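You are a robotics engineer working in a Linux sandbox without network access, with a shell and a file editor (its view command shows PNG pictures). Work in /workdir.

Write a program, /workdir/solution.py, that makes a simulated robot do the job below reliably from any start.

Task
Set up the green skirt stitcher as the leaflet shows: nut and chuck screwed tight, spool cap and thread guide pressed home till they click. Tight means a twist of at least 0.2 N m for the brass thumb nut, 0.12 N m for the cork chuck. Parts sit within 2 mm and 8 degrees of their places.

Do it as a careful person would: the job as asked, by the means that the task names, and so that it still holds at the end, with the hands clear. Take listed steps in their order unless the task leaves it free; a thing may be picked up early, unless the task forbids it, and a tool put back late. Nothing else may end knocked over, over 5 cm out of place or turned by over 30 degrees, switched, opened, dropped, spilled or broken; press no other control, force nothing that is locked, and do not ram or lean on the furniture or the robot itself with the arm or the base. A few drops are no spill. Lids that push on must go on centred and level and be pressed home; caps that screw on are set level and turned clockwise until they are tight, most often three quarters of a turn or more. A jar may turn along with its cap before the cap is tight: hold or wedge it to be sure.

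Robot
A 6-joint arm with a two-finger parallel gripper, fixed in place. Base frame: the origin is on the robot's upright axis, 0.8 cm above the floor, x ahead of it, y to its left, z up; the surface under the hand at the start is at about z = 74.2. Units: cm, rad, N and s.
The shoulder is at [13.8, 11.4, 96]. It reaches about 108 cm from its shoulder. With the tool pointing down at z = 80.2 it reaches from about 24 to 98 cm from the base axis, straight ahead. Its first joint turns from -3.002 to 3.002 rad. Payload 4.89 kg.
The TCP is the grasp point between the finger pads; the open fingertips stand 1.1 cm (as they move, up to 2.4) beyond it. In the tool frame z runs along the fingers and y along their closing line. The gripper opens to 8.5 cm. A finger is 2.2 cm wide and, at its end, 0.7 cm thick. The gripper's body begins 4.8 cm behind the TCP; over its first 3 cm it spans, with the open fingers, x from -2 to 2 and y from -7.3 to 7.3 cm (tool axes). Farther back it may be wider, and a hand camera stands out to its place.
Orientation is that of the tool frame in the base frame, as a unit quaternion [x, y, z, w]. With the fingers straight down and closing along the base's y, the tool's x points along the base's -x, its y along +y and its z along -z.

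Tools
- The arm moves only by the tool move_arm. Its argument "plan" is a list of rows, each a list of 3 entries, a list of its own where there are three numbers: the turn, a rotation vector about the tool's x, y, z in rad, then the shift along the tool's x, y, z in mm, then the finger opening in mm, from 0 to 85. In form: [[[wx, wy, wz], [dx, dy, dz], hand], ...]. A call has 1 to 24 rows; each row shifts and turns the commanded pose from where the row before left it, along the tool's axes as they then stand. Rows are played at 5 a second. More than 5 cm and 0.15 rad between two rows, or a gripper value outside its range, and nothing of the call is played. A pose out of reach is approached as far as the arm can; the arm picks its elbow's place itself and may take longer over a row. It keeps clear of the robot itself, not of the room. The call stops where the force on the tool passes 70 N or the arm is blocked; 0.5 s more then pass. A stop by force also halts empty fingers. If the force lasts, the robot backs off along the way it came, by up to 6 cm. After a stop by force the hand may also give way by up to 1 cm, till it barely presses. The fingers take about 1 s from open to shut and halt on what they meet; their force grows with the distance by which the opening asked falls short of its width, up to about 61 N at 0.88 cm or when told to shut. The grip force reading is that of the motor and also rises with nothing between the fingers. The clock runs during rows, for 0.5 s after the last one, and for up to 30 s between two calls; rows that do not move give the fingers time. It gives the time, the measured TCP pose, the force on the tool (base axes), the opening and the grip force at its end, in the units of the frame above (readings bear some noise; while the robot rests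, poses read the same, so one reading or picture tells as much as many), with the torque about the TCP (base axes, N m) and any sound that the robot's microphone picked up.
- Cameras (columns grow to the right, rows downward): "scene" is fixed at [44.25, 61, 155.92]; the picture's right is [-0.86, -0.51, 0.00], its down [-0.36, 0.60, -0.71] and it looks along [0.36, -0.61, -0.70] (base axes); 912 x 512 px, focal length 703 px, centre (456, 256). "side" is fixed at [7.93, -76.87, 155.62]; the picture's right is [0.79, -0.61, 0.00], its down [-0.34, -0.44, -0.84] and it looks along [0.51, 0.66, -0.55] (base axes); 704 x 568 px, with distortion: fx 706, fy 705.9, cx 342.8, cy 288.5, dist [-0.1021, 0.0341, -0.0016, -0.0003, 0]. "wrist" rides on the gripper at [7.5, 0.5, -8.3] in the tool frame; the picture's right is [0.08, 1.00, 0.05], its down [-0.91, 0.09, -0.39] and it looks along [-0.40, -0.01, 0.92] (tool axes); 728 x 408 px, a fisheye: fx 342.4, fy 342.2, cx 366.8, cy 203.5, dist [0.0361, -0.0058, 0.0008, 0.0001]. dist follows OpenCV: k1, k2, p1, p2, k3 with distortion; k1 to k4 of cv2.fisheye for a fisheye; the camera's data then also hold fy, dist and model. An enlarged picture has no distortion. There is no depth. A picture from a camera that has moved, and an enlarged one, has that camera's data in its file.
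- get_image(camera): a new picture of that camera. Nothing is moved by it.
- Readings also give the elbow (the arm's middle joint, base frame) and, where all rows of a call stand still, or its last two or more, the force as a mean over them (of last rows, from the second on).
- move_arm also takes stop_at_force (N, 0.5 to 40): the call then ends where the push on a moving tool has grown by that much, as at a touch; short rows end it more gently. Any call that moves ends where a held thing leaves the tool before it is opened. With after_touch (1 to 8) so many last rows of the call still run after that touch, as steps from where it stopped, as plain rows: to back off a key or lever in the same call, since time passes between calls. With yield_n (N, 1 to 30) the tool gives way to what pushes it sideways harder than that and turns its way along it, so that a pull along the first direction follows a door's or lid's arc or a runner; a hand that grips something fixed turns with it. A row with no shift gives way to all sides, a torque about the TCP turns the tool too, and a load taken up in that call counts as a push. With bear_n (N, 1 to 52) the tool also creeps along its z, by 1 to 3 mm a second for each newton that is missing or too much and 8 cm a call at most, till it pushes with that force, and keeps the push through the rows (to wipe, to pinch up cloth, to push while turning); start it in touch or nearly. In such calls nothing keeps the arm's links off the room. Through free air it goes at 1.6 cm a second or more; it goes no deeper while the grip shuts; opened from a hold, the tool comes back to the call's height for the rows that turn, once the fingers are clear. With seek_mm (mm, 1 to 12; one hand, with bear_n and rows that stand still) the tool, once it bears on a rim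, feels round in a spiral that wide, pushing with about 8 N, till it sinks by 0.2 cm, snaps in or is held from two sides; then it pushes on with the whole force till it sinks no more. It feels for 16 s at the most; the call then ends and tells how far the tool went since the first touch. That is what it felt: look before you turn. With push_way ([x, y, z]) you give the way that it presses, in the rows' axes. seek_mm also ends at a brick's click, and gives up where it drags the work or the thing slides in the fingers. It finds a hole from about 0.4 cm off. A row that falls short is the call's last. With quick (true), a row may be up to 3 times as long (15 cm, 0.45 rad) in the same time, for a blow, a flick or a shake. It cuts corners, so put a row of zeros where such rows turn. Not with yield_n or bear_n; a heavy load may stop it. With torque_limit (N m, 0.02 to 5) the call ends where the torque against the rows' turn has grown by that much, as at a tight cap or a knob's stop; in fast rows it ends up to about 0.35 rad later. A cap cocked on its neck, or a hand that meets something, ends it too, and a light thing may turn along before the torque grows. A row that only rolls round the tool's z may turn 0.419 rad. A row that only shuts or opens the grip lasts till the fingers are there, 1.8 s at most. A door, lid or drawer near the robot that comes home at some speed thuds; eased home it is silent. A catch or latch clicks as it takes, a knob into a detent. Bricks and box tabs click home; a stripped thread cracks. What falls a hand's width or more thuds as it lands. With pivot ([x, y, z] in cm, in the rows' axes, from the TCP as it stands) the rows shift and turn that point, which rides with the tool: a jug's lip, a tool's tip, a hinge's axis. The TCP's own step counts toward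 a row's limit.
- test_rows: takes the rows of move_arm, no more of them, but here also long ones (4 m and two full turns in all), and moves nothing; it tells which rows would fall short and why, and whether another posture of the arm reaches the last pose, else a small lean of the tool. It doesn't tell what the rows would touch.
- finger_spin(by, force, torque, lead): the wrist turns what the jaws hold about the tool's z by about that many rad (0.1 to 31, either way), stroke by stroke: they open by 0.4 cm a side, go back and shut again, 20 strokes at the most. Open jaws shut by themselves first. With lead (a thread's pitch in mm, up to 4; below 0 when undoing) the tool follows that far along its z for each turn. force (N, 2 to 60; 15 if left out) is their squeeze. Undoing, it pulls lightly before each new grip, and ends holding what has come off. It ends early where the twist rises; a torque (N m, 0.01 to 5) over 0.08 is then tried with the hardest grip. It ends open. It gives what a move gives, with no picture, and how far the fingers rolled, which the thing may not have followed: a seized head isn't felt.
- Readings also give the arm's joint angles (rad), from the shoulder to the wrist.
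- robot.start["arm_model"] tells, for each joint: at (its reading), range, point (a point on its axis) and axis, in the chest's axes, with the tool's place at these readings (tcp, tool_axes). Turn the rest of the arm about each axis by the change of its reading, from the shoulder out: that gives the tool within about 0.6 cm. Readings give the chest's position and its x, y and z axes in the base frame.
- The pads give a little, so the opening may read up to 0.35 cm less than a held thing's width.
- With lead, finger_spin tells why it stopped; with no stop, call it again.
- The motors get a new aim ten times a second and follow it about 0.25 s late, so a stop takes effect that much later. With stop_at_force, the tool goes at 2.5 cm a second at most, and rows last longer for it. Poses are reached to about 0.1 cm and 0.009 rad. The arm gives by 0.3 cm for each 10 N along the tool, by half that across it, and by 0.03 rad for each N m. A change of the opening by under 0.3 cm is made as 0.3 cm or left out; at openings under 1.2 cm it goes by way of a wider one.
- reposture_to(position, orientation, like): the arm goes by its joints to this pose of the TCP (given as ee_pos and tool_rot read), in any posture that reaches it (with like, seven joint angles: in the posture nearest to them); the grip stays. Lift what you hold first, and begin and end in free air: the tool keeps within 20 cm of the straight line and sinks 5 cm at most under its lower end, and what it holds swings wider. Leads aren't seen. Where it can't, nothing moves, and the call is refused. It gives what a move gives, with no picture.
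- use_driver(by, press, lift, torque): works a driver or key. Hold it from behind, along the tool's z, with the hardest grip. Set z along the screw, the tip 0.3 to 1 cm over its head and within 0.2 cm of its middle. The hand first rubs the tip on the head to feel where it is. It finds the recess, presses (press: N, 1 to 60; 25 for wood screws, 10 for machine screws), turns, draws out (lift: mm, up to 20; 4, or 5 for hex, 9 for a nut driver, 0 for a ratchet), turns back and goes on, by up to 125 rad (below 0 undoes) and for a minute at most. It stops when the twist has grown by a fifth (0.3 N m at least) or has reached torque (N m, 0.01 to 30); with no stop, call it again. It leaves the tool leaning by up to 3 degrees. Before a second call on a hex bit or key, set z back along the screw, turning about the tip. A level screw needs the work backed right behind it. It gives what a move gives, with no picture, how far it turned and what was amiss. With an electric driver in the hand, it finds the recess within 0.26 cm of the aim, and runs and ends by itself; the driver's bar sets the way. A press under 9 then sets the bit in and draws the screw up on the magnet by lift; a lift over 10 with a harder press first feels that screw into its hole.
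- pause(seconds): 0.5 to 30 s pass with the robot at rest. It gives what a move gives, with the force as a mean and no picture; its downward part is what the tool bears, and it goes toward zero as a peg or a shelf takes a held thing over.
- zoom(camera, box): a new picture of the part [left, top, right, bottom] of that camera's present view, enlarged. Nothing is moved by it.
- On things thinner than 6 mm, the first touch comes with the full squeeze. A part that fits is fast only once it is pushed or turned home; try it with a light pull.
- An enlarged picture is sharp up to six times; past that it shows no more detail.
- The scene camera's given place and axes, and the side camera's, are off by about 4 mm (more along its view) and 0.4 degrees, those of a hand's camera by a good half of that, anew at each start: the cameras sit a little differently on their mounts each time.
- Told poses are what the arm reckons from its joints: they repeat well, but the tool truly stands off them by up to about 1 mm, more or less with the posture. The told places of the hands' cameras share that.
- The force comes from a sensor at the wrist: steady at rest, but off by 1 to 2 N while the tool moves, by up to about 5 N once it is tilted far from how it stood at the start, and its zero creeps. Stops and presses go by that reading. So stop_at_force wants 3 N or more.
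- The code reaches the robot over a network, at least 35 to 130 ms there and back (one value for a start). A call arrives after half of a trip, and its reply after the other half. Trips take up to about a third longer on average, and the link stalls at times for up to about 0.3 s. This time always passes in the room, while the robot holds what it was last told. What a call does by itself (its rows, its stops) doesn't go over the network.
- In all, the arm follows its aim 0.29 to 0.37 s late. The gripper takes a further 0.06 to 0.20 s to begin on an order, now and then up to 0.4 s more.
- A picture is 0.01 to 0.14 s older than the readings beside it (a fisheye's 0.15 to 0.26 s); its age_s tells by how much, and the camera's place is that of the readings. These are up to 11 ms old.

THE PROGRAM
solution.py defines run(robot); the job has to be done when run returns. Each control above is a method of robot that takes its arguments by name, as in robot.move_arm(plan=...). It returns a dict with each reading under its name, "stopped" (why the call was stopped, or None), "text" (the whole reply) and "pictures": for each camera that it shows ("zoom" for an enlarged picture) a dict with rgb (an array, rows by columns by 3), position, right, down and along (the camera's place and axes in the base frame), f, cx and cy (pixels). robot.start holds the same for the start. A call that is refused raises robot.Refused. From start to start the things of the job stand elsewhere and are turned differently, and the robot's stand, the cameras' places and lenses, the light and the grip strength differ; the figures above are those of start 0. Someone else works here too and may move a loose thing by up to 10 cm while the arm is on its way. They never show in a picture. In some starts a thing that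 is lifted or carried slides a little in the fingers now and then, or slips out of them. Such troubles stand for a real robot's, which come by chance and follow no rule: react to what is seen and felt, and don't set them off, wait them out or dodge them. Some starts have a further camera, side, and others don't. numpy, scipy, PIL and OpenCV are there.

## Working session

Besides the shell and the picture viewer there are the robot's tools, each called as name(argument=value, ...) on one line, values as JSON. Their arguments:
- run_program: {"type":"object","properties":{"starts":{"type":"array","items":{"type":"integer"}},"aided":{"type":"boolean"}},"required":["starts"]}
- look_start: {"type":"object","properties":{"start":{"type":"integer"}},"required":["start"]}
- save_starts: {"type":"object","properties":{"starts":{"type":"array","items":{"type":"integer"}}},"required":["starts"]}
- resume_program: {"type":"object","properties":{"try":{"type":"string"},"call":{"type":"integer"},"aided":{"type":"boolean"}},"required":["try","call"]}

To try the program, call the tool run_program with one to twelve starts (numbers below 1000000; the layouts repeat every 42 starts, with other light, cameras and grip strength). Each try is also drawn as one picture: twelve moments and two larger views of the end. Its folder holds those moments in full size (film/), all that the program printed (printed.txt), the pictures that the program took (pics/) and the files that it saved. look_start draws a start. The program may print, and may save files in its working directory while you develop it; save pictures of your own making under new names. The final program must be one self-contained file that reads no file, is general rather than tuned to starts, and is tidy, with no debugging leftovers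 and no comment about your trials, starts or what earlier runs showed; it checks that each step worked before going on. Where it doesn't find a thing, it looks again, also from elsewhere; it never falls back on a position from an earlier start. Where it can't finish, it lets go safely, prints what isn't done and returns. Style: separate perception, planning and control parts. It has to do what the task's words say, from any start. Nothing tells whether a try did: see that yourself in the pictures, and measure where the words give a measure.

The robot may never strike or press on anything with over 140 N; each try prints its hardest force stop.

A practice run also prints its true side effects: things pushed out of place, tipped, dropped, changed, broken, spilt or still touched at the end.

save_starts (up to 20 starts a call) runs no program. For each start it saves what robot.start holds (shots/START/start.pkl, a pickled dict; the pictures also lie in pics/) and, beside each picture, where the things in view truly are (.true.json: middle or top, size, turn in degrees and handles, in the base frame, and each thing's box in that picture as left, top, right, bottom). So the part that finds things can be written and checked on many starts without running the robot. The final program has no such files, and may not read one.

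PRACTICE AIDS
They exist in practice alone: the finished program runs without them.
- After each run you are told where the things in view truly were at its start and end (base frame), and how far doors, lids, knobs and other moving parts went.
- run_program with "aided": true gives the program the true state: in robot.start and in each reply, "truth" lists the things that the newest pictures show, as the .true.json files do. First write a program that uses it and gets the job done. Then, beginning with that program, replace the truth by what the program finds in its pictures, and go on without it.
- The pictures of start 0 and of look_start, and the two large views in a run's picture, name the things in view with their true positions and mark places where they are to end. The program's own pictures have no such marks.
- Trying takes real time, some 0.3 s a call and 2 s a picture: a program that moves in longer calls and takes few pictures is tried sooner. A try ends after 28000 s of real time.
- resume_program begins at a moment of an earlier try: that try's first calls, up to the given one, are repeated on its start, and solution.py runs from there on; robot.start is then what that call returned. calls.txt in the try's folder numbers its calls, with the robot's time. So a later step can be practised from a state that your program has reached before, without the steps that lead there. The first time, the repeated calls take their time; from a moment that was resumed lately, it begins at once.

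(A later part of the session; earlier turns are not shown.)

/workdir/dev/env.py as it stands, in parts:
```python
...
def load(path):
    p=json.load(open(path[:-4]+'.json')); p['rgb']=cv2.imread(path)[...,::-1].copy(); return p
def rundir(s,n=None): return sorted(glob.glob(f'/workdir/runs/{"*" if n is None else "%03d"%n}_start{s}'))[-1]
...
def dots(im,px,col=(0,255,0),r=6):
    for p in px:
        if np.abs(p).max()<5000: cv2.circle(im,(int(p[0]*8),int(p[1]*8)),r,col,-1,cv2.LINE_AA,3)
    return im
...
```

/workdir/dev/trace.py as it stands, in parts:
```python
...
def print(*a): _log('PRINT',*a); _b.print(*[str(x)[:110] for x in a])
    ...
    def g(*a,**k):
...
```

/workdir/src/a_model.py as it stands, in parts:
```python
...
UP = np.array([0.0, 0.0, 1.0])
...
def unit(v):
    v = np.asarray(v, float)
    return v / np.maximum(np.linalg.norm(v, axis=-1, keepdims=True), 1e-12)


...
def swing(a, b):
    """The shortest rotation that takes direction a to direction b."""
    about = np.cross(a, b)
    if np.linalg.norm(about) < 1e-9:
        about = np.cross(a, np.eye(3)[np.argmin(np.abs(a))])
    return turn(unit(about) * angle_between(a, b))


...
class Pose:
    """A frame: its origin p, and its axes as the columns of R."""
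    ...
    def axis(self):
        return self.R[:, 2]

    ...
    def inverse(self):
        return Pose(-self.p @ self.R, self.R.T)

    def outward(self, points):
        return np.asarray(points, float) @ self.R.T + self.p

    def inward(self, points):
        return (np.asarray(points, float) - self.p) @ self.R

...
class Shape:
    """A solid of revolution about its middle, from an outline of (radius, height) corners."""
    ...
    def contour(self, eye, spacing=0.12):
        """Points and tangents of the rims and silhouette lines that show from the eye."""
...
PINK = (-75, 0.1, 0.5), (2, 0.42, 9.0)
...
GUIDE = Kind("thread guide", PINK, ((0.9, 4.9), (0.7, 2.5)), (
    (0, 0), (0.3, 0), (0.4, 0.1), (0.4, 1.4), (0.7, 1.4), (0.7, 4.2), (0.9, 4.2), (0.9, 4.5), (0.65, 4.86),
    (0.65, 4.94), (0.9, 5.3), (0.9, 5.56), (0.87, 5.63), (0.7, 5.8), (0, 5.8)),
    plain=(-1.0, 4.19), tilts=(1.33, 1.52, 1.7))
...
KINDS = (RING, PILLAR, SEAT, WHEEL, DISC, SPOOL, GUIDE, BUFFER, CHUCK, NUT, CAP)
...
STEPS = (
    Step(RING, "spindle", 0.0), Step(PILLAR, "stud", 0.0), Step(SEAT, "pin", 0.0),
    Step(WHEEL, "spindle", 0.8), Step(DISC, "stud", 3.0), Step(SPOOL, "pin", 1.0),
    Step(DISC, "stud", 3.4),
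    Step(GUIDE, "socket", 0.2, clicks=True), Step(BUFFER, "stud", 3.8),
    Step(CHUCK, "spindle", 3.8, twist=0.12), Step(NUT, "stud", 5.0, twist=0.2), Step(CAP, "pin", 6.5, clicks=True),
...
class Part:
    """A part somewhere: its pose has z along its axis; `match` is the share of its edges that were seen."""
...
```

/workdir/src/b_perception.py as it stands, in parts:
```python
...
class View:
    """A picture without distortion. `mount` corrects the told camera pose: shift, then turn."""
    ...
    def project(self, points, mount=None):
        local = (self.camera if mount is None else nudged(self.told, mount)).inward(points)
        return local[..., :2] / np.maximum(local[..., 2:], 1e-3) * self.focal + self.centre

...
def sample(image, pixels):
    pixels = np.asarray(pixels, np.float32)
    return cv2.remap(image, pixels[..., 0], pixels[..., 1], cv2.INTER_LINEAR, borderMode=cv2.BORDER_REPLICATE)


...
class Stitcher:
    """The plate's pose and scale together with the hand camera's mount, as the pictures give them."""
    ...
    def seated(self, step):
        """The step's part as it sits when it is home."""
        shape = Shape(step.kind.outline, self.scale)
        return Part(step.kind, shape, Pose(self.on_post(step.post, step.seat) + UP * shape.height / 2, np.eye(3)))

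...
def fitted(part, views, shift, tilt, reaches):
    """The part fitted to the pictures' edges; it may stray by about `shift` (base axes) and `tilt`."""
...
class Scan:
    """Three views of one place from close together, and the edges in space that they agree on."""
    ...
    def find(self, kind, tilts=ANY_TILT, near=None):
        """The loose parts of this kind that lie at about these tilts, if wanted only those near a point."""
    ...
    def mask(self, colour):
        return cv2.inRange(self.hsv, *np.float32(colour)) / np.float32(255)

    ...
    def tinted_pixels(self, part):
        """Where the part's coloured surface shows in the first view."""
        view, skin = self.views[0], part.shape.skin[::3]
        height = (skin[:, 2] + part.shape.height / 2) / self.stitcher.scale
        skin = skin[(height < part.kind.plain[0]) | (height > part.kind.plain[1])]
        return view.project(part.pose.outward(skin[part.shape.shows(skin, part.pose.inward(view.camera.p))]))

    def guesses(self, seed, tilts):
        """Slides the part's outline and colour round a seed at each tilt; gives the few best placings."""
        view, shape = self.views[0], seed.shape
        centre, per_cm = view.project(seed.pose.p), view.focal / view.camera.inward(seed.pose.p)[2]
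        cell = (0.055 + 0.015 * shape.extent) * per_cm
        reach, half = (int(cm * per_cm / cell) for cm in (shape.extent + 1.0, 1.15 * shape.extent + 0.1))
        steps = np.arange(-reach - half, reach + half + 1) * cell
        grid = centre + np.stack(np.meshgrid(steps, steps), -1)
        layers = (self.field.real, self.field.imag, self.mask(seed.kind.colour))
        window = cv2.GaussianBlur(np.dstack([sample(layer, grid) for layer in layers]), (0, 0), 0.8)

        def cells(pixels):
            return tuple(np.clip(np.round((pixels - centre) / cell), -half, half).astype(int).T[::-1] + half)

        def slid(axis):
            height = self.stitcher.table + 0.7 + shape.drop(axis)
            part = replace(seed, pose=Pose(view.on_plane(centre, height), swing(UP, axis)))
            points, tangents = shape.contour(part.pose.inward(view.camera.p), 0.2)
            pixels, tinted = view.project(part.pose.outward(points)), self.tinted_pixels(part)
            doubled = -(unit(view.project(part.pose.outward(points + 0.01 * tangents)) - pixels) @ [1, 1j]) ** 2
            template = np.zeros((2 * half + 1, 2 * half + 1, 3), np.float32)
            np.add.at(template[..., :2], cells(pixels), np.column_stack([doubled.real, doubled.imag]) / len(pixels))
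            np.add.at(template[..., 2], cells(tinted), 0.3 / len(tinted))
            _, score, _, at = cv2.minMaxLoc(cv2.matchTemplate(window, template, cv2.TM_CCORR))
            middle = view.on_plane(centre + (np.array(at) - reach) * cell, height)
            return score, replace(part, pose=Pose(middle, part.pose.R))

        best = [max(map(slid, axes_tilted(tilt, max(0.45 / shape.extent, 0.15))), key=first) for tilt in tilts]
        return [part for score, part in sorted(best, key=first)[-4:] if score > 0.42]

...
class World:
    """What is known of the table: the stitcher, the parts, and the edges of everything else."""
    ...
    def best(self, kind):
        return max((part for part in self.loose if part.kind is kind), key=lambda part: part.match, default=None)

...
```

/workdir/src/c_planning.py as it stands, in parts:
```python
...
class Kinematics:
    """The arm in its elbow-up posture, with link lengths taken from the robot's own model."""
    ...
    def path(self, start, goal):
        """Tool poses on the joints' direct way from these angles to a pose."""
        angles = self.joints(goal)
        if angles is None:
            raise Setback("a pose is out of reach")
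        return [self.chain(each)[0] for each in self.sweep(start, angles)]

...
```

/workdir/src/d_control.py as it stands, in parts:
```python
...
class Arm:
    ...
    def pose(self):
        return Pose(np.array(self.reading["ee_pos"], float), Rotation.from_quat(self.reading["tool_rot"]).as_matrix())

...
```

View /workdir/runs/015_start19/film.png

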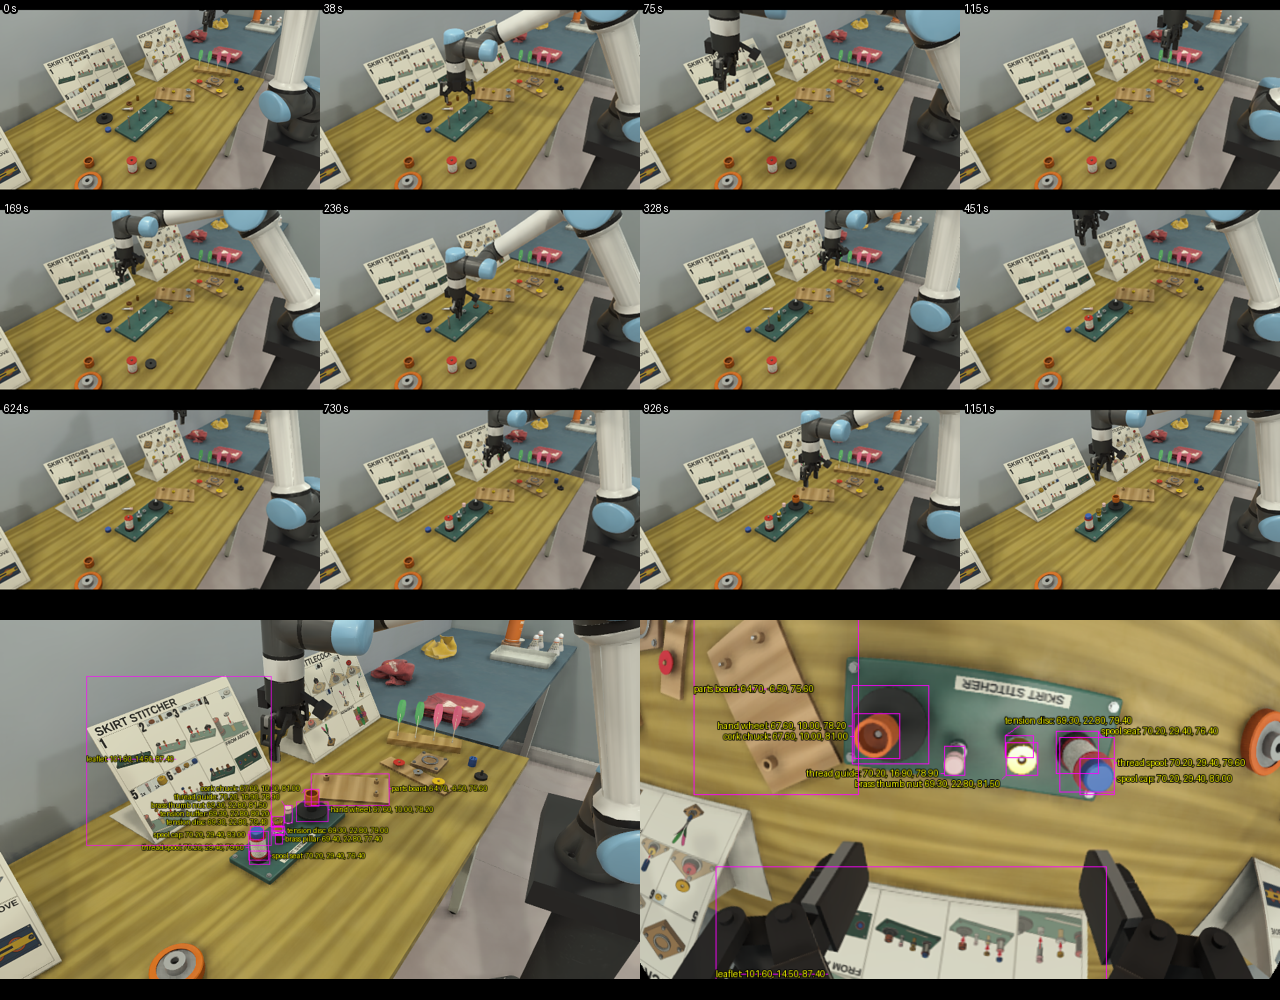

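```bash
cd /workdir; grep -v -E "\. (move|pic)|note_part|> (lower|close_on|is_on_post|deliver|let_go|locate|pick)|< (lower 0.00|is_on_post|thread True)" runs/015_start19/log.txt | cut -c1-190 | grep -v "= grasp" | head -120
```

```text
  13  = refined  -> (Stitcher, [0.8  0.79 0.76])
  18  < lower 1.79
  20  = refined  -> (Stitcher, [0.8  0.79 0.76])
  40  = refined  -> (Stitcher, [0.81 0.75 0.7  0.22 0.39 0.29 0.37 0.21 0.18])
  40  > survey [57.91 54.69 74.28]
  54  > survey [85.66 50.96 74.28]
  68  > survey [82.6  28.17 74.28]
  82  > survey [54.85 31.89 74.28]
  93  > survey [51.92 10.09 74.28]
 105  > survey [79.67  6.36 74.28]
 118  > survey [ 76.62 -16.43  74.28]
 131  > survey [ 48.86 -12.71  74.28]
 142  > take bronze ring
 152    < locate (<ring [82.23 12.61 74.69] ax[-0.  0.  1.] m0.72 ERR[-0.07  0.01 -0.01] tilt 0/0>, (View, View, View))
 156    = seen_again  -> <ring [82.24 12.57 74.67] ax[-0. -0.  1.] m0.68 ERR[-0.06 -0.03 -0.03] tilt 0/0>
 164    > thread Placing(c0.32 Pose([67.62  9.96 79.08] z[ 0. -0. -1.] x[-1.    0.01 -0.  ]) rise4.9 True) bronze ring
 166     = seen_in_hand  -> <ring [67.47  9.93 82.04] ax[-0.  0.  1.] m0.80 ERR[-0.03 -0.07 -0.06] tilt 0/0>
 176    = found_on_post  -> <ring [67.54  9.96 76.25] ax[ 0. -0.  1.] m0.67 ERR[-0.06  0.06 -0.05] tilt 0/0>
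 176  > take brass pillar
 184    < locate (<pillar [80.09  7.64 75.73] ax[ 0. -0.  1.] m0.68 ERR[-0.11  0.04 -0.07] tilt 0/0>, (View, View, View))
 188    = seen_again  -> <pillar [80.08  7.63 75.74] ax[ 0. -0.  1.] m0.70 ERR[-0.12  0.03 -0.06] tilt 0/0>
 197    > thread Placing(c0.08 Pose([69.29 22.81 79.29] z[ 0.  0. -1.] x[-0.98 -0.18 -0.  ]) rise6.9 True) brass pillar
 199     = seen_in_hand  -> <pillar [69.3  22.78 84.43] ax[-0.   -0.01  1.  ] m0.68 ERR[-0.1  -0.02 -0.07] tilt 0/0>
 213    = found_on_post  -> <pillar [69.27 22.79 77.38] ax[ 0. -0.  1.] m0.76 ERR[-0.13 -0.01 -0.02] tilt 0/0>
 213  > take spool seat
 220    < locate (<seat [52.84 40.75 74.82] ax[-0. -0.  1.] m0.81 ERR[-0.06  0.05  0.02] tilt 0/0>, (View, View, View))
 224    = seen_again  -> <seat [52.85 40.73 74.77] ax[ 0. -0.  1.] m0.77 ERR[-0.05  0.03 -0.03] tilt 0/0>
 231    > thread Placing(c0.18 Pose([69.9 29.3 78.6] z[ 0.19  0.05 -0.98] x[-0.95 -0.23 -0.2 ]) rise8.0 True) spool seat
 233     = seen_in_hand  -> <seat [70.08 29.34 84.63] ax[-0.    0.01  1.  ] m0.75 ERR[-0.02 -0.06 -0.07] tilt 1/1>
 246    = found_on_post  -> <seat [70.14 29.39 76.35] ax[-0. -0.  1.] m0.69 ERR[-0.06 -0.01 -0.05] tilt 0/0>
 246  > take hand wheel
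 254    < locate (<wheel [85.62 28.22 75.74] ax[0. 0. 1.] m0.68 ERR[-0.08  0.02 -0.06] tilt 0/0>, (View, View, View))
 258    = seen_again  -> <wheel [85.62 28.22 75.72] ax[ 0. -0.  1.] m0.65 ERR[-0.08  0.02 -0.08] tilt 0/0>
 268    > thread Placing(c0.08 Pose([67.52 10.   80.77] z[-0. -0. -1.] x[-1.    0.08  0.  ]) rise4.8 True) hand wheel
 271     = seen_in_hand  -> <wheel [67.52 10.02 83.13] ax[ 0. -0.  1.] m0.64 ERR[-0.08  0.02 -0.07] tilt 0/0>
 281    = found_on_post  -> <wheel [67.54 10.05 78.1 ] ax[0. 0. 1.] m0.62 ERR[-0.06  0.05 -0.1 ] tilt 0/0>
 281  > take tension disc
 288    < locate (<disc [56.62 -6.18 76.32] ax[-0. -0.  1.] m0.74 ERR[-0.08  0.02  0.02] tilt 0/0>, (View, View, View))
 292    = seen_again  -> <disc [56.64 -6.2  76.26] ax[-0.01 -0.01  1.  ] m0.70 ERR[-0.06 -0.   -0.04] tilt 1/0>
 305    > thread Placing(c0.08 Pose([69.24 22.84 81.23] z[-0.   -0.01 -1.  ] x[-1.   -0.09  0.  ]) rise3.9 True) tension disc
 308     = seen_in_hand  -> <disc [69.28 22.83 83.23] ax[ 0. -0.  1.] m0.72 ERR[-0.12  0.03 -0.07] tilt 0/0>
 319    = found_on_post  -> <disc [69.26 22.83 79.05] ax[ 0. -0.  1.] m0.75 ERR[-0.04  0.03  0.05] tilt 0/0>
 319  > take thread spool
 327    < locate (<spool [57.66 45.77 76.88] ax[ 0. -0.  1.] m0.76 ERR[-0.04 -0.03 -0.12] tilt 0/0>, (View, View, View))
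 330    = seen_again  -> <spool [57.66 45.76 76.9 ] ax[ 0. -0.  1.] m0.72 ERR[-0.04 -0.04 -0.1 ] tilt 0/0>
 343    > thread Placing(c0.08 Pose([70.15 29.47 83.12] z[-0. -0. -1.] x[-0.96 -0.26  0.  ]) rise7.1 True) thread spool
 345     = seen_in_hand  -> <spool [70.12 29.46 86.84] ax[-0. -0.  1.] m0.61 ERR[-0.08  0.06 -0.06] tilt 0/0>
 356    = found_on_post  -> <spool [70.13 29.39 79.47] ax[ 0. -0.  1.] m0.74 ERR[-0.07 -0.01 -0.13] tilt 0/0>
 356  > take tension disc
 365    < locate (<disc [ 58.88 -12.03  76.24] ax[ 0. -0.  1.] m0.74 ERR[-0.12  0.07 -0.06] tilt 0/0>, (View, View, View))
 368    = seen_again  -> <disc [ 58.88 -12.04  76.26] ax[ 0. -0.  1.] m0.73 ERR[-0.12  0.06 -0.04] tilt 0/0>
 380    > thread Placing(c0.08 Pose([69.31 22.77 81.57] z[ 0. -0. -1.] x[-0.99 -0.16 -0.  ]) rise3.5 True) tension disc
 383     = seen_in_hand  -> <disc [69.32 22.77 83.1 ] ax[0. 0. 1.] m0.74 ERR[-0.08 -0.03 -0.1 ] tilt 0/0>
 393    = found_on_post  -> <disc [69.26 22.78 79.4 ] ax[ 0. -0.  1.] m0.76 ERR[-0.04 -0.02  0.  ] tilt 0/0>
 393  > take thread guide
 402     > survey [79.87 17.47 75.11] 0.00 thread guide
 413     > survey [82.6  28.17 74.28] 0.00 thread guide
 424     > survey [79.67  6.36 74.28] 0.00 thread guide
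 435     > survey [54.85 31.89 74.28] 0.00 thread guide
 444     > survey [51.92 10.09 74.28] 0.00 thread guide
 453     > survey [85.66 50.96 74.28] 0.00 thread guide
 463     > survey [ 76.62 -16.43  74.28] 0.00 thread guide
 473     > survey [57.91 54.69 74.28] 0.00 thread guide
 484     > survey [ 48.86 -12.71  74.28] 0.00 thread guide
 494     > survey [57.91 54.69 74.28] 1.20 thread guide
 504     > survey [85.66 50.96 74.28] 1.20 thread guide
 512     > survey [82.6  28.17 74.28] 1.20 thread guide
 523     > survey [54.85 31.89 74.28] 1.20 thread guide
 533     > survey [51.92 10.09 74.28] 1.20 thread guide
 541     > survey [79.67  6.36 74.28] 1.20 thread guide
 551     > survey [ 76.62 -16.43  74.28] 1.20 thread guide
 560     > survey [ 48.86 -12.71  74.28] 1.20 thread guide
 569     > survey [57.91 54.69 74.28] -1.20 thread guide
 579     > survey [85.66 50.96 74.28] -1.20 thread guide
 587     > survey [82.6  28.17 74.28] -1.20 thread guide
 607    < locate (<guide [79.85 17.43 75.11] ax[-0.9  -0.42  0.08] m0.67 ERR[-0.05  0.03  0.01] tilt 85/86>, (View, View, View))
 613    = seen_again  -> <guide [79.87 17.43 75.1 ] ax[-0.9  -0.42  0.08] m0.65 ERR[-0.03  0.03 -0.  ] tilt 85/86>
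 623    > thread Placing(c0.83 Pose([68.41 17.   79.8 ] z[ 0.65 -0.   -0.76] x[-0.76  0.   -0.65]) rise2.2 True) thread guide
 625     = seen_in_hand  -> <guide [70.13 17.03 81.23] ax[-0.    0.02  1.  ] m0.50 ERR[-0.07  0.03 -0.07] tilt 1/1>
 631    = found_on_post  -> <guide [70.15 16.97 79.  ] ax[ 0. -0.  1.] m0.61 ERR[-0.05 -0.03 -0.1 ] tilt 0/0>
 631   > press_home thread guide
 634   PRINT thread guide: a move ended early (stopped in row 10: the held thing left the tool; the commanded pose is now the measured one)
 634   > free_hand 
 636    = found_on_post  -> <guide [70.15 16.96 78.93] ax[ 0. -0.  1.] m0.73 ERR[-0.05  0.06  0.03] tilt 0/0>
 636   > press_home thread guide
 636  > take tension buffer
 643    < locate (<buffer [65.78 -7.07 75.78] ax[-0.  0.  1.] m0.78 ERR[-0.12  0.03  0.08] tilt 0/0>, (View, View, View))
 648    = seen_again  -> <buffer [65.82 -7.09 75.62] ax[ 0. -0.  1.] m0.75 ERR[-0.08  0.01 -0.08] tilt 0/0>
 659    > thread Placing(c0.11 Pose([69.24 22.86 82.26] z[-0.  0. -1.] x[-1. -0.  0.]) rise3.1 True) tension buffer
 661     = seen_in_hand  -> <buffer [69.25 22.79 83.5 ] ax[ 0.01 -0.01  1.  ] m0.39 ERR[-0.05 -0.01 -0.1 ] tilt 0/0>
 671    = found_on_post  -> <buffer [69.25 22.8  80.1 ] ax[-0. -0.  1.] m0.68 ERR[-0.05 -0.   -0.1 ] tilt 0/0>
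 671  > take cork chuck
 678    < locate (<chuck [73.22 51.64 75.56] ax[-0.  0.  1.] m0.64 ERR[-0.08  0.04 -0.14] tilt 0/0>, (View, View, View))
 682    = seen_again  -> <chuck [73.22 51.62 75.61] ax[-0.03  0.    1.  ] m0.53 ERR[-0.08  0.02 -0.09] tilt 2/0>
 693    > thread Placing(c0.08 Pose([67.53 10.01 82.82] z[-0.  0. -1.] x[-0.99  0.15  0.  ]) rise1.8 True) cork chuck
 695     = seen_in_hand  -> <chuck [67.47  9.98 82.92] ax[0. 0. 1.] m0.61 ERR[-0.03 -0.02 -0.08] tilt 0/0>
 703    = found_on_post  -> <chuck [67.55  9.99 81.34] ax[ 0. -0.  1.] m0.63 ERR[-0.05 -0.01 -0.06] tilt 0/0>
 703   > screw_tight cork chuck
 706    > spin 0.18
 770     . fing 0 {'by': 25, 'lead': 1.0, 'torque': 0.18} t 878.5 [67.58, 9.99, 83.04] F [0.0, -1.0, 0.1] Tz -0.01 w 5.2 0.1 j6 1.342  17.471 the twist at the wrist rose to the torque asked 
 770    < spin True
 771    > twist 3.52 0.27
 774    < twist True
 777    = found_on_post  -> <chuck [67.53 10.01 80.98] ax[-0. -0.  1.] m0.61 ERR[-0.07  0.01 -0.02] tilt 0/0>
 777  > take brass thumb nut
 784    < locate (<nut [59.48  9.28 75.09] ax[0. 0. 1.] m0.67 ERR[-0.12  0.08 -0.01] tilt 0/0>, (View, View, View))
 788    = seen_again  -> <nut [59.48  9.24 75.06] ax[-0.   -0.01  1.  ] m0.62 ERR[-0.12  0.04 -0.04] tilt 0/0>
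 790    < lower 0.88
 790   PRINT brass thumb nut: the fingers were blocked on their way down
 790   > free_hand 
 791     > survey [59.48  9.28 75.09] 0.00 brass thumb nut
 808    < locate (<nut [59.47  9.28 75.07] ax[-0.  0.  1.] m0.67 ERR[-0.13  0.08 -0.03] tilt 0/0>, (View, View, View))
 812    = seen_again  -> <nut [59.47  9.24 75.08] ax[-0.   -0.01  1.  ] m0.62 ERR[-0.13  0.04 -0.02] tilt 0/0>
 820    > thread Placing(c0.14 Pose([68.97 22.74 83.7 ] z[ 0.2   0.05 -0.98] x[-0.96 -0.19 -0.2 ]) rise2.0 True) brass thumb nut
 823     = seen_in_hand  -> <nut [69.3  22.74 83.66] ax[-0. -0.  1.] m0.74 ERR[-0.1  -0.06 -0.04] tilt 0/0>
 828     < lower 0.30
 831    = found_on_post  -> <nut [69.25 22.8  81.97] ax[-0. -0.  1.] m0.73 ERR[-0.05 -0.   -0.03] tilt 0/0>
 831   > screw_tight brass thumb nut
 834    > spin 0.26
 895     . fing 0 {'by': 25, 'lead': 1.0, 'torque': 0.26} t 1024.9 [69.3, 22.75, 83.67] F [0.3, -0.1, 0.0] Tz -0.01 w 3.84 0.1 j6 2.672  18.5 
```

```bash
cd /workdir; L=runs/015_start19/log.txt; awk '$1>=393 && $1<=424' $L | cut -c1-170 | grep -v "\. move" | head -30; echo ...; grep -n "note_part.*guide" $L | cut -c1-170; awk '$1>=627 && $1<=636' $L | cut -c1-200;  awk '$1>=784 && $1<=790' $L | cut -c1-220;  awk '$1>=808 && $1<=816' $L | cut -c1-220; awk '$1>=831' $L | cut -c1-200 | grep -v -E "note_part|pic" | head -30
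```

```text
 393    . pic 74
 393    = found_on_post  -> <disc [69.26 22.78 79.4 ] ax[ 0. -0.  1.] m0.76 ERR[-0.04 -0.02  0.  ] tilt 0/0>
 393   < is_on_post True
 393  > take thread guide
 393   > is_on_post thread guide
 393   < is_on_post False
 393   > pick thread guide
 393    > locate thread guide
 396     . pic 75
 398     . pic 76
 400     . pic 77
 402     > survey [79.87 17.47 75.11] 0.00 thread guide
 405      . pic 78
 407      . pic 79
 410      . pic 80
 413      = note_part <guide [79.86 17.49 75.07] ax[-0.9  -0.44  0.07] m0.52 ERR[-0.04  0.09 -0.03] tilt 86/86> -> None
 413     > survey [82.6  28.17 74.28] 0.00 thread guide
 417      . pic 81
 419      . pic 82
 422      . pic 83
 424      = note_part <guide [79.76 17.61 75.31] ax[-0.87 -0.48  0.04] m0.49 ERR[-0.14  0.21  0.21] tilt 88/86> -> None
 424     > survey [79.67  6.36 74.28] 0.00 thread guide
...
70:  82   = note_part <guide [79.75 17.62 75.3 ] ax[-0.87 -0.48  0.05] m0.49 ERR[-0.15  0.22  0.2 ] tilt 87/86> -> None
106: 118   = note_part <guide [79.87 17.47 75.11] ax[-0.9  -0.43  0.06] m0.62 ERR[-0.03  0.07  0.01] tilt 87/86> -> None
452: 413      = note_part <guide [79.86 17.49 75.07] ax[-0.9  -0.44  0.07] m0.52 ERR[-0.04  0.09 -0.03] tilt 86/86> -> None
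460: 424      = note_part <guide [79.76 17.61 75.31] ax[-0.87 -0.48  0.04] m0.49 ERR[-0.14  0.21  0.21] tilt 88/86> -> None
468: 435      = note_part <guide [79.86 17.45 75.17] ax[-0.9  -0.43  0.07] m0.62 ERR[-0.04  0.05  0.07] tilt 86/86> -> None
592: 598      = note_part <guide [79.89 17.44 75.08] ax[-0.89 -0.45  0.02] m0.58 ERR[-0.01  0.04 -0.02] tilt 89/86> -> None
599: 607     = note_part <guide [79.85 17.43 75.11] ax[-0.9  -0.42  0.08] m0.67 ERR[-0.05  0.03  0.01] tilt 85/86> -> None
 628      . move 8 {'stop_at_force': 6.0} t 711.4 [68.43, 16.96, 79.8] F [0.1, -0.2, 0.7] Tz -0.07 w 1.36 42.6 j6 0.056   
 628     < lower 0.00
 628    < thread True
 628    > let_go Placing(c0.83 Pose([68.41 17.   79.8 ] z[ 0.65 -0.   -0.76] x[-0.76  0.   -0.65]) rise2.2 True)
 629     . move 2  t 712.9 [68.43, 16.96, 79.8] F [0.3, 0.6, 1.2] Tz -0.08 w 2.52 0.1 j6 0.056   
 630     . move 2  t 714.0 [68.41, 16.98, 81.94] F [1.1, -0.1, 0.1] Tz -0.01 w 2.52 0.0 j6 0.056   
 630   > is_on_post thread guide
 631    . pic 143
 631    = found_on_post  -> <guide [70.15 16.97 79.  ] ax[ 0. -0.  1.] m0.61 ERR[-0.05 -0.03 -0.1 ] tilt 0/0>
 631   < is_on_post True
 631   > press_home thread guide
 632    . move 2  t 716.4 [68.41, 16.99, 84.99] F [0.3, -0.3, 0.6] Tz -0.01 w 2.52 0.1 j6 0.056   
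 634    . move 10  t 719.1 [70.26, 16.94, 85.92] F [-0.2, -0.7, 0.5] Tz -0.02 w 0.0 57.8 j6 0.054 snap  stopped in row 10: the held thing left the tool; the commanded pose is now the measured one
 634   PRINT thread guide: a move ended early (stopped in row 10: the held thing left the tool; the commanded pose is now the measured one)
 634   > free_hand 
 635    . move 2  t 720.4 [70.27, 16.94, 85.93] F [-0.1, -0.8, 0.3] Tz -0.03 w 0.8 0.1 j6 0.054   
 635   > is_on_post thread guide
 636    . pic 144
 636    = found_on_post  -> <guide [70.15 16.96 78.93] ax[ 0. -0.  1.] m0.73 ERR[-0.05  0.06  0.03] tilt 0/0>
 636   < is_on_post True
 636   > press_home thread guide
 636  > take tension buffer
 636   > is_on_post tension buffer
 636   < is_on_post False
 636   > pick tension buffer
 636    > locate tension buffer
 784     . pic 160
 784     = note_part <nut [59.48  9.28 75.09] ax[0. 0. 1.] m0.67 ERR[-0.12  0.08 -0.01] tilt 0/0> -> None
 784    < locate (<nut [59.48  9.28 75.09] ax[0. 0. 1.] m0.67 ERR[-0.12  0.08 -0.01] tilt 0/0>, (View, View, View))
 784    = grasp  -> (Pose([59.23  9.29 77.  ] z[ 0.2  -0.02 -0.98] x[-0.98  0.08 -0.2 ]), Grip(<nut [0.14 0.   1.93] ax[-0.2   0.   -0.98] m0.67> w2.60))
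 786    . move 6  t 898.9 [59.26, 9.29, 82.32] F [0.8, -0.9, 1.2] Tz 0.03 w 3.72 0.1 j6 -0.003   
 786    . move 2  t 899.9 [59.27, 9.34, 79.36] F [0.4, -0.5, 0.9] Tz 0.0 w 3.72 0.1 j6 0.0   
 788    . pic 161
 788    = seen_again  -> <nut [59.48  9.24 75.06] ax[-0.   -0.01  1.  ] m0.62 ERR[-0.12  0.04 -0.04] tilt 0/0>
 789    . move 3  t 902.8 [59.19, 9.21, 78.74] F [0.5, -0.4, 0.6] Tz 0.0 w 3.72 0.1 j6 -0.003   
 789    > lower 1.76
 790     . move 9 {'stop_at_force': 6.0} t 904.7 [59.2, 9.23, 77.86] F [0.5, 0.0, 0.9] Tz -0.01 w 3.72 0.1 j6 -0.002   stopped in row 7: the force on the tool changed by as much a
 790     . move 5 {'stop_at_force': 6.0} t 905.9 [59.2, 9.23, 77.86] F [0.2, 0.2, 1.5] Tz -0.02 w 3.72 0.5 j6 -0.003   stopped in row 3: the force on the tool changed by as much a
 790    < lower 0.88
 790   PRINT brass thumb nut: the fingers were blocked on their way down
 790   > free_hand 
 808     = note_part <nut [59.47  9.28 75.07] ax[-0.  0.  1.] m0.67 ERR[-0.13  0.08 -0.03] tilt 0/0> -> None
 808    < locate (<nut [59.47  9.28 75.07] ax[-0.  0.  1.] m0.67 ERR[-0.13  0.08 -0.03] tilt 0/0>, (View, View, View))
 808    = grasp  -> (Pose([59.22  9.3  76.99] z[ 0.2  -0.02 -0.98] x[-0.98  0.08 -0.2 ]), Grip(<nut [0.14 0.   1.93] ax[-0.2   0.   -0.98] m0.67> w2.60))
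 809    . move 6  t 928.5 [59.25, 9.32, 82.34] F [0.6, -0.2, 1.2] Tz 0.0 w 3.72 0.0 j6 0.005   
 810    . move 2  t 929.6 [59.32, 9.33, 79.4] F [0.5, -0.6, 1.0] Tz 0.01 w 3.72 0.1 j6 0.003   
 812    . pic 168
 812    = seen_again  -> <nut [59.47  9.24 75.08] ax[-0.   -0.01  1.  ] m0.62 ERR[-0.13  0.04 -0.02] tilt 0/0>
 812    . move 3  t 932.3 [59.2, 9.2, 78.75] F [0.0, 0.1, 1.1] Tz -0.01 w 3.72 0.0 j6 0.0   
 812    > lower 1.75
 814     . move 9 {'stop_at_force': 6.0} t 934.5 [59.2, 9.23, 77.81] F [-0.1, -0.4, 1.4] Tz 0.01 w 3.72 0.0 j6 0.002   stopped in row 8: the force on the tool changed by as much a
 815     . move 5 {'stop_at_force': 6.0} t 936.2 [59.19, 9.25, 77.08] F [-0.1, -0.2, 1.0] Tz 0.0 w 3.72 0.1 j6 0.002   
 815    < lower 0.00
 815    > close_on 2.60
 816     . move 2  t 937.8 [59.18, 9.25, 77.08] F [0.0, -0.2, 0.7] Tz 0.0 w 2.6 62.1 j6 0.002   
 816   > deliver brass thumb nut
 831    = found_on_post  -> <nut [69.25 22.8  81.97] ax[-0. -0.  1.] m0.73 ERR[-0.05 -0.   -0.03] tilt 0/0>
 831   < is_on_post True
 831   > screw_tight brass thumb nut
 831    . move 2  t 953.1 [68.89, 22.79, 87.63] F [0.2, -1.0, 0.7] Tz 0.0 w 3.68 0.1 j6 -0.061   
 832    . move 3  t 954.4 [69.26, 22.8, 87.35] F [0.3, -0.6, 0.0] Tz -0.01 w 3.68 0.0 j6 -0.115   
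 832    > lower 3.50
 834     . move 18 {'stop_at_force': 6.0} t 958.7 [69.25, 22.8, 83.97] F [0.1, -0.3, 0.9] Tz 0.0 w 3.68 0.1 j6 -0.115   
 834    < lower 0.00
 834    > spin 0.26
 895     . fing 0 {'by': 25, 'lead': 1.0, 'torque': 0.26} t 1024.9 [69.3, 22.75, 83.67] F [0.3, -0.1, 0.0] Tz -0.01 w 3.84 0.1 j6 2.672  18.5 
 895    < spin False
 898    . move 24  t 1030.4 [69.24, 22.74, 83.85] F [-0.5, -0.5, -0.1] Tz -0.01 w 3.84 0.2 j6 -0.117   
 898    > spin 0.26
 963     . fing 0 {'by': 25, 'lead': 1.0, 'torque': 0.26} t 1094.5 [69.3, 22.76, 83.72] F [-0.4, -0.3, 1.0] Tz -0.02 w 3.96 0.1 j6 1.414  14.399 the twist at the wrist rose to the torque asked for
 963    < spin True
 966    . move 14  t 1098.0 [69.26, 22.79, 83.78] F [-0.2, -0.4, 0.3] Tz -0.02 w 3.96 0.1 j6 -0.115   
 966    > twist 2.60 0.35
 966     > close_on 2.60
 970      . move 2  t 1100.3 [69.27, 22.77, 83.79] F [-1.0, -0.7, 1.4] Tz -0.05 w 2.56 44.3 j6 -0.115   
 973     . move 1  t 1101.2 [69.27, 22.77, 83.78] F [0.6, -1.1, 0.3] Tz 0.33 w 2.56 44.2 j6 -0.087   
 973    < twist True
 974    . move 2  t 1102.6 [69.26, 22.77, 83.78] F [0.3, 0.0, -0.1] Tz -0.02 w 3.68 0.1 j6 -0.079   
 975    . move 2  t 1103.7 [69.2, 22.84, 87.29] F [0.5, -0.5, 0.2] Tz -0.03 w 3.68 0.1 j6 -0.077   
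 976    = found_on_post  -> <nut [69.25 22.78 81.53] ax[-0. -0.  1.] m0.70 ERR[-0.05 -0.02  0.03] tilt 0/0>
 976  > take spool cap
 976   > is_on_post spool cap
 976   < is_on_post False
 976    > locate spool cap
 978     . move 9  t 1107.9 [77.57, 33.14, 91.9] F [0.1, -1.1, 0.0] Tz -0.03 w 8.52 0.0 j6 -0.003   
 980     . move 1  t 1110.2 [80.19, 35.84, 91.69] F [-0.4, 0.5, -0.6] Tz -0.01 w 8.52 0.0 j6 0.019   
```

```bash
cd /workdir; export OMP_NUM_THREADS=1; cat >> dev/env.py <<'E'
KN={k.name:k for k in KINDS}
class Run:
    def __init__(self,n,s):
        self.d=rundir(s,n); self.files=sorted(glob.glob(self.d+'/pics/*_zoom.png'),key=lambda f:int(os.path.basename(f).split('_')[0]))
        L=pickle.load(open(sorted(glob.glob(self.d+'/world*.pkl'))[0],'rb')); self.st=Stitcher(L['values']); self.white=L['white']; self.kin=Kinematics(L['start']); self.cam=Pose(*L['camera'])
    def view(self,i): return View(load(self.files[i]),self.st.mount)
    def tool(self,i): return self.view(i).told@self.cam.inverse()
    def scan(self,i): return Scan([self.view(i+k) for k in range(3)],self.st,self.white)
    def world(self,k):
        L=pickle.load(open(self.d+'/world%02d.pkl'%k,'rb')); W=World(self.st); W.clutter=L['clutter']
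        W.loose=[Part(KN[n],Shape(KN[n].outline,self.st.scale),Pose(p,R),m) for n,p,R,m in L['loose']]; W.mounted=[self.st.seated(x) for x in STEPS[:k]]
        return W
    def part(self,kind,p,axis=UP): return Part(kind,Shape(kind.outline,self.st.scale),Pose(np.array(p,float),swing(UP,unit(axis))))
def overlay(v,parts=(),r=6):
    im=v.rgb.copy()
    for p in parts: dots(im,v.project(p.pose.outward(p.shape.contour(p.pose.inward(v.camera.p))[0])),r=r)
    return im
def show(ims,name,cols=3,size=500):
    ims=[cv2.resize(i,(size,size*i.shape[0]//i.shape[1]),interpolation=cv2.INTER_AREA) for i in ims]; H=max(i.shape[0] for i in ims)
    ims=[np.pad(i,((0,H-i.shape[0]),(0,0),(0,0))) for i in ims]; cols=min(cols,len(ims)); ims+= [ims[0]*0]*(-len(ims)%cols)
    cv2.imwrite('/workdir/v/'+name+'.png',np.vstack([np.hstack(ims[i:i+cols]) for i in range(0,len(ims),cols)])[...,::-1])
E
python - <<'E'
import sys; sys.path.insert(0,'dev')
from env import *
R=Run(15,19); print(len(R.files)); sc=R.scan(75); g=R.world(7).best(GUIDE)
seeds=list(sc.seeds(GUIDE,g.shape)); print(seeds,len(sc.points))
for seed in seeds:
    for q in sc.guesses(Part(GUIDE,g.shape,Pose(seed,np.eye(3))),(g.tilt,np.pi-g.tilt)):
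        f=fitted(q,sc.views,.6,.12,(7,4,2,2)); print(f.pose.p,f.pose.axis,f.match,sample(sc.mask(PINK),sc.tinted_pixels(f)[None]).mean())
f=fitted(g,sc.views,.6,.12,(7,4,2,2)); print('direct',f.pose.p,f.match,np.percentile(sample(sc.hsv,sc.tinted_pixels(f)[None])[0],[10,50,90],axis=0))
show([overlay(sc.views[0],[f]),dots(sc.views[0].rgb.copy(),sc.views[0].project(sc.points)),np.uint8(np.dstack([sc.mask(PINK)*255]*3))],'g1')
E
```

```text
178
[array([77.98276779, 16.6736854 , 75.83309311])] 481
direct [79.87179513 17.42085058 75.08315783] 0.7084976432032684 [[-6.44572477  0.1514477   0.60117671]
 [10.91972065  0.23869532  0.77783552]
 [28.83648739  0.35596554  0.99850581]]
```

View /workdir/v/g1.png

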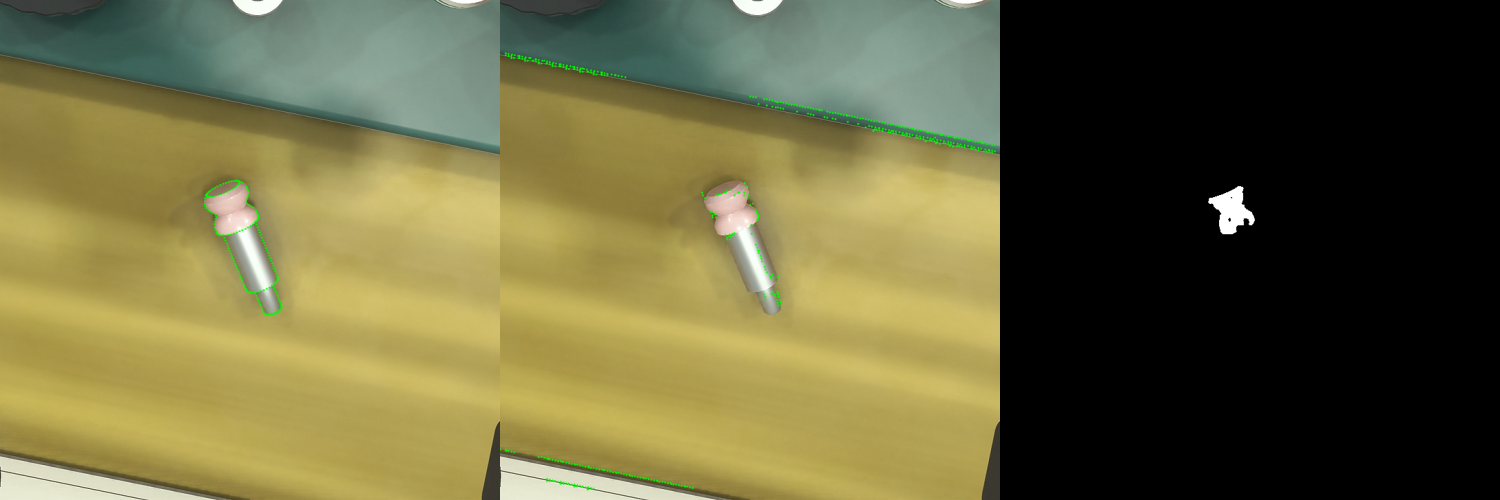

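```bash
cd /workdir; export OMP_NUM_THREADS=1; python - <<'E'
import sys; sys.path.insert(0,'dev')
import env
src=open('src/b_perception.py').read().replace("        return [part for score, part in sorted(best","        print([(round(s,2),p.pose.p.round(1),p.pose.axis.round(2)) for s,p in best])\n        return [part for score, part in sorted(best")
exec(src,env.__dict__)
from env import *
R=Run(15,19); sc=R.scan(75); g=R.world(7).best(GUIDE)
f=fitted(g,sc.views,.6,.12,(7,4,2,2))
for hi in (2,8,12,16):
    K=replace(GUIDE,colour=((-75,.1,.5),(hi,.42,9.)))
    print(hi,sample(sc.mask(K.colour),sc.tinted_pixels(f)[None]).mean(),[(p.pose.p,p.match) for p in sc.find(K,(g.tilt,np.pi-g.tilt),g.pose.p)])
E
grep -E "grasp|seen_|found_on|PRINT|snap|< lower [0-9]\.[0-9]*[1-9]|fing|< twist" runs/015_start0/log.txt | cut -c1-175 | tail -36
```

```text
[(0.37, array([79.7, 17.5, 75.8]), array([-0.9 , -0.43,  0.06])), (0.32, array([79.7, 17.5, 76. ]), array([-0.9 , -0.43, -0.06]))]
2 0.3857422 []
[(0.4, array([79.8, 17.5, 75.8]), array([-0.9 , -0.43,  0.06])), (0.35, array([79.9, 17.2, 76. ]), array([-0.95, -0.29, -0.06]))]
8 0.42585936 []
[(0.42, array([79.8, 17.5, 75.8]), array([-0.9 , -0.43,  0.06])), (0.37, array([79.8, 17.6, 76. ]), array([-0.9 , -0.43, -0.06]))]
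12 0.5007422 []
[(0.41, array([79.8, 17.5, 75.8]), array([-0.9 , -0.43,  0.06])), (0.38, array([79.8, 17.6, 76. ]), array([-0.9 , -0.43, -0.06]))]
16 0.5736719 []
 377     = seen_in_hand  -> <disc [80.84  9.83 83.34] ax[-0.01 -0.    1.  ] m0.76 ERR[0.04 0.03 0.04] tilt 1/0>
 386    = found_on_post  -> <disc [80.75  9.84 79.43] ax[-0.01  0.    1.  ] m0.74 ERR[0.05 0.04 0.03] tilt 0/0>
 396    = grasp  -> (Pose([ 81.89 -21.92  77.65] z[-0.32  0.47 -0.83] x[-0.46  0.68  0.56]), Grip(<guide [-0.8   0.    1.75] ax[-0.78  0.   -0.63] m0.64> w1.41))
 401    = seen_again  -> <guide [ 81.69 -21.65  75.81] ax[ 0.56 -0.83  0.08] m0.68 ERR[0.09 0.05 0.01] tilt 86/86>
 416     = seen_in_hand  -> <guide [81.36  3.84 81.3 ] ax[-0.   -0.02  1.  ] m0.48 ERR[-0.04  0.04  0.  ] tilt 1/1>
 423    = found_on_post  -> <guide [81.41  3.77 79.05] ax[0. 0. 1.] m0.58 ERR[ 0.01 -0.03  0.05] tilt 0/0>
 430    < lower 0.40
 443     . move 1  t 501.9 [81.38, 3.78, 84.21] F [-11.6, 1.0, 49.3] Tz 0.01 w 0.0 50.1 j6 -0.131 snap  
 452    = grasp  -> (Pose([ 57.71 -14.79  76.6 ] z[ 0.  0. -1.] x[-0.86  0.51  0.  ]), Grip(<buffer [0.   0.   1.91] ax[ 0.  0. -1.] m0.79> w1.82))
 456    = seen_again  -> <buffer [ 57.68 -14.79  74.71] ax[-0.01  0.01  1.  ] m0.71 ERR[ 0.08  0.01 -0.09] tilt 0/0>
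 469     = seen_in_hand  -> <buffer [80.85  9.73 83.71] ax[0.   0.02 1.  ] m0.39 ERR[ 0.05 -0.07 -0.09] tilt 1/0>
 479    = found_on_post  -> <buffer [80.78  9.81 80.26] ax[-0. -0.  1.] m0.70 ERR[-0.02  0.01  0.06] tilt 0/0>
 488    = grasp  -> (Pose([67.53 17.13 77.28] z[ 0.  0. -1.] x[-1.   -0.06  0.  ]), Grip(<chuck [0.   0.   1.72] ax[-0. -0. -1.] m0.66> w3.63))
 492    = seen_again  -> <chuck [67.53 17.12 75.51] ax[-0.01 -0.    1.  ] m0.63 ERR[0.03 0.02 0.01] tilt 1/0>
 505     = seen_in_hand  -> <chuck [78.32 -3.25 83.07] ax[-0. -0.  1.] m0.57 ERR[ 0.02  0.05 -0.03] tilt 0/0>
 510     < lower 0.63
 521    = found_on_post  -> <chuck [78.35 -3.27 81.39] ax[-0.01 -0.    1.  ] m0.58 ERR[ 0.05  0.03 -0.01] tilt 0/0>
 596     . fing 0 {'by': 25, 'lead': 1.0, 'torque': 0.18} t 664.4 [78.33, -3.23, 82.68] F [0.1, 0.0, 0.1] Tz -0.01 w 5.27 0.0 j6 1.408  17.418 the twist at the wrist rose to t
 601    < twist True
 604    = found_on_post  -> <chuck [78.35 -3.24 81.02] ax[-0.01  0.    1.  ] m0.54 ERR[0.05 0.06 0.02] tilt 0/0>
 613    = grasp  -> (Pose([ 74.66 -27.57  76.93] z[ 0.  0. -1.] x[-0.22  0.98  0.  ]), Grip(<nut [0.   0.   1.96] ax[-0.  0. -1.] m0.63> w2.68))
 616    = seen_again  -> <nut [ 74.62 -27.55  74.94] ax[-0.01  0.01  1.  ] m0.52 ERR[0.02 0.05 0.04] tilt 1/0>
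 627     = seen_in_hand  -> <nut [80.76  9.86 83.83] ax[-0.01  0.    1.  ] m0.71 ERR[-0.04  0.06  0.03] tilt 1/0>
 633     < lower 0.34
 636    = found_on_post  -> <nut [80.76  9.83 82.15] ax[-0.01 -0.    1.  ] m0.68 ERR[0.06 0.03 0.05] tilt 0/0>
 693     . fing 0 {'by': 25, 'lead': 1.0, 'torque': 0.26} t 783.7 [80.71, 9.87, 83.96] F [0.1, 0.4, 0.3] Tz -0.01 w 4.12 0.1 j6 2.574  18.326 
 779     . fing 0 {'by': 25, 'lead': 1.0, 'torque': 0.26} t 862.8 [80.72, 9.86, 83.66] F [0.8, -0.2, 0.3] Tz -0.01 w 4.12 0.1 j6 -0.192  15.202 the twist at the wrist rose to 
 791    < twist True
 795    = found_on_post  -> <nut [80.76  9.83 81.62] ax[-0.01 -0.    1.  ] m0.66 ERR[0.06 0.03 0.02] tilt 0/0>
 803    = grasp  -> (Pose([65.   -0.36 76.81] z[ 0.  0. -1.] x[-0.97  0.23  0.  ]), Grip(<cap [0.  0.  1.8] ax[ 0.  0. -1.] m0.80> w2.82))
 806    = seen_again  -> <cap [65.01 -0.36 74.94] ax[ 0. -0.  1.] m0.81 ERR[0.01 0.04 0.04] tilt 0/0>
 819     = seen_in_hand  -> <cap [81.98 16.6  85.09] ax[0.01 0.01 1.  ] m0.73 ERR[-0.02 -0.   -0.01] tilt 1/0>
 827    = found_on_post  -> <cap [81.99 16.58 83.28] ax[0. 0. 1.] m0.86 ERR[-0.01 -0.02  0.08] tilt 0/0>
 832    < lower 0.48
 837     . move 1  t 917.3 [82.05, 16.54, 86.26] F [-4.8, -0.9, 17.3] Tz 0.02 w 0.0 50.7 j6 0.04 snap  
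 840  PRINT The stitcher is set up.
```

```bash
cd /workdir; awk '$1>=414 && $1<=445' runs/015_start0/log.txt | cut -c1-170 | head -50
```

```text
 415     . pic 79
 416     = seen_in_hand  -> <guide [81.36  3.84 81.3 ] ax[-0.   -0.02  1.  ] m0.48 ERR[-0.04  0.04  0.  ] tilt 1/1>
 417     . move 3  t 474.4 [79.67, 3.72, 81.1] F [0.8, -0.2, -1.7] Tz 0.07 w 1.41 31.1 j6 -0.103   
 417     > lower 1.51
 420      . move 8 {'stop_at_force': 6.0} t 476.7 [79.62, 3.74, 79.75] F [-0.4, -0.2, 1.5] Tz 0.1 w 1.41 31.4 j6 -0.103   
 420     < lower 0.00
 420    < thread True
 420    > let_go Placing(c1.31 Pose([79.63  3.82 79.64] z[ 0.78 -0.   -0.63] x[-0.63  0.   -0.78]) rise2.2 True)
 421     . move 2  t 478.0 [79.69, 3.71, 79.57] F [0.5, 0.0, -1.5] Tz 0.04 w 2.48 0.0 j6 -0.106   
 421     . move 2  t 479.1 [79.7, 3.71, 81.86] F [0.7, -0.2, -1.9] Tz 0.04 w 2.48 0.1 j6 -0.106   
 421   > is_on_post thread guide
 423    . pic 80
 423    = found_on_post  -> <guide [81.41  3.77 79.05] ax[0. 0. 1.] m0.58 ERR[ 0.01 -0.03  0.05] tilt 0/0>
 423   < is_on_post True
 423   > press_home thread guide
 424    . move 2  t 481.7 [79.71, 3.71, 84.83] F [0.8, -0.3, -2.0] Tz 0.06 w 2.48 0.1 j6 -0.106   
 427    . move 13  t 485.1 [81.34, 3.77, 86.25] F [0.3, -0.3, 0.0] Tz -0.01 w 0.0 49.2 j6 -0.133   
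 427    > lower 2.30
 429     . move 12 {'stop_at_force': 6.0} t 488.3 [81.37, 3.78, 84.36] F [-0.1, 0.0, 1.5] Tz 0.0 w 0.0 49.8 j6 -0.131   stopped in row 12: the force on the tool changed b
 430     . move 3 {'stop_at_force': 6.0} t 489.8 [81.38, 3.77, 84.35] F [-0.1, 0.1, 1.4] Tz 0.0 w 0.0 48.8 j6 -0.131   stopped in row 3: the force on the tool changed by 
 430    < lower 0.40
 430    > press 
 431     . move 1  t 490.7 [81.39, 3.77, 84.35] F [-0.8, 0.1, 4.6] Tz 0.0 w 0.0 50.9 j6 -0.131   
 432     . move 1  t 491.6 [81.4, 3.77, 84.35] F [-1.5, 0.2, 8.9] Tz -0.01 w 0.0 51.2 j6 -0.131   
 433     . move 1  t 492.7 [81.41, 3.77, 84.34] F [-2.5, 0.4, 12.5] Tz 0.0 w 0.0 50.7 j6 -0.131   
 434     . move 1  t 493.6 [81.42, 3.76, 84.34] F [-3.2, 0.5, 16.3] Tz 0.0 w 0.0 50.8 j6 -0.131   
 435     . move 1  t 494.5 [81.42, 3.79, 84.34] F [-3.9, -0.1, 20.4] Tz 0.0 w 0.0 51.2 j6 -0.131   
 436     . move 1  t 495.4 [81.43, 3.77, 84.34] F [-5.1, 0.4, 24.3] Tz 0.01 w 0.0 50.9 j6 -0.131   
 437     . move 1  t 496.4 [81.41, 3.8, 84.33] F [-5.2, -0.4, 27.9] Tz 0.0 w 0.0 51.0 j6 -0.131   
 438     . move 1  t 497.3 [81.44, 3.77, 84.33] F [-6.6, 0.6, 32.1] Tz 0.01 w 0.0 51.0 j6 -0.131   
 439     . move 1  t 498.2 [81.43, 3.8, 84.33] F [-7.2, -0.3, 35.8] Tz 0.01 w 0.0 50.5 j6 -0.131   
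 440     . move 1  t 499.1 [81.45, 3.77, 84.32] F [-8.1, 0.3, 39.8] Tz 0.0 w 0.0 51.1 j6 -0.131   
 441     . move 1  t 500.1 [81.44, 3.8, 84.32] F [-8.4, 0.1, 43.6] Tz 0.0 w 0.0 51.0 j6 -0.131   
 442     . move 1  t 501.0 [81.43, 3.73, 84.31] F [-8.6, 0.0, 47.0] Tz 0.01 w 0.0 51.3 j6 -0.133   
 443     . move 1  t 501.9 [81.38, 3.78, 84.21] F [-11.6, 1.0, 49.3] Tz 0.01 w 0.0 50.1 j6 -0.131 snap  
 444    . move 3  t 503.2 [81.36, 3.77, 86.73] F [0.0, 0.2, 0.3] Tz -0.03 w 0.0 48.9 j6 -0.131   
 444  > take tension buffer
 444   > is_on_post tension buffer
 444   < is_on_post False
 444   > pick tension buffer
 444    > locate tension buffer
```

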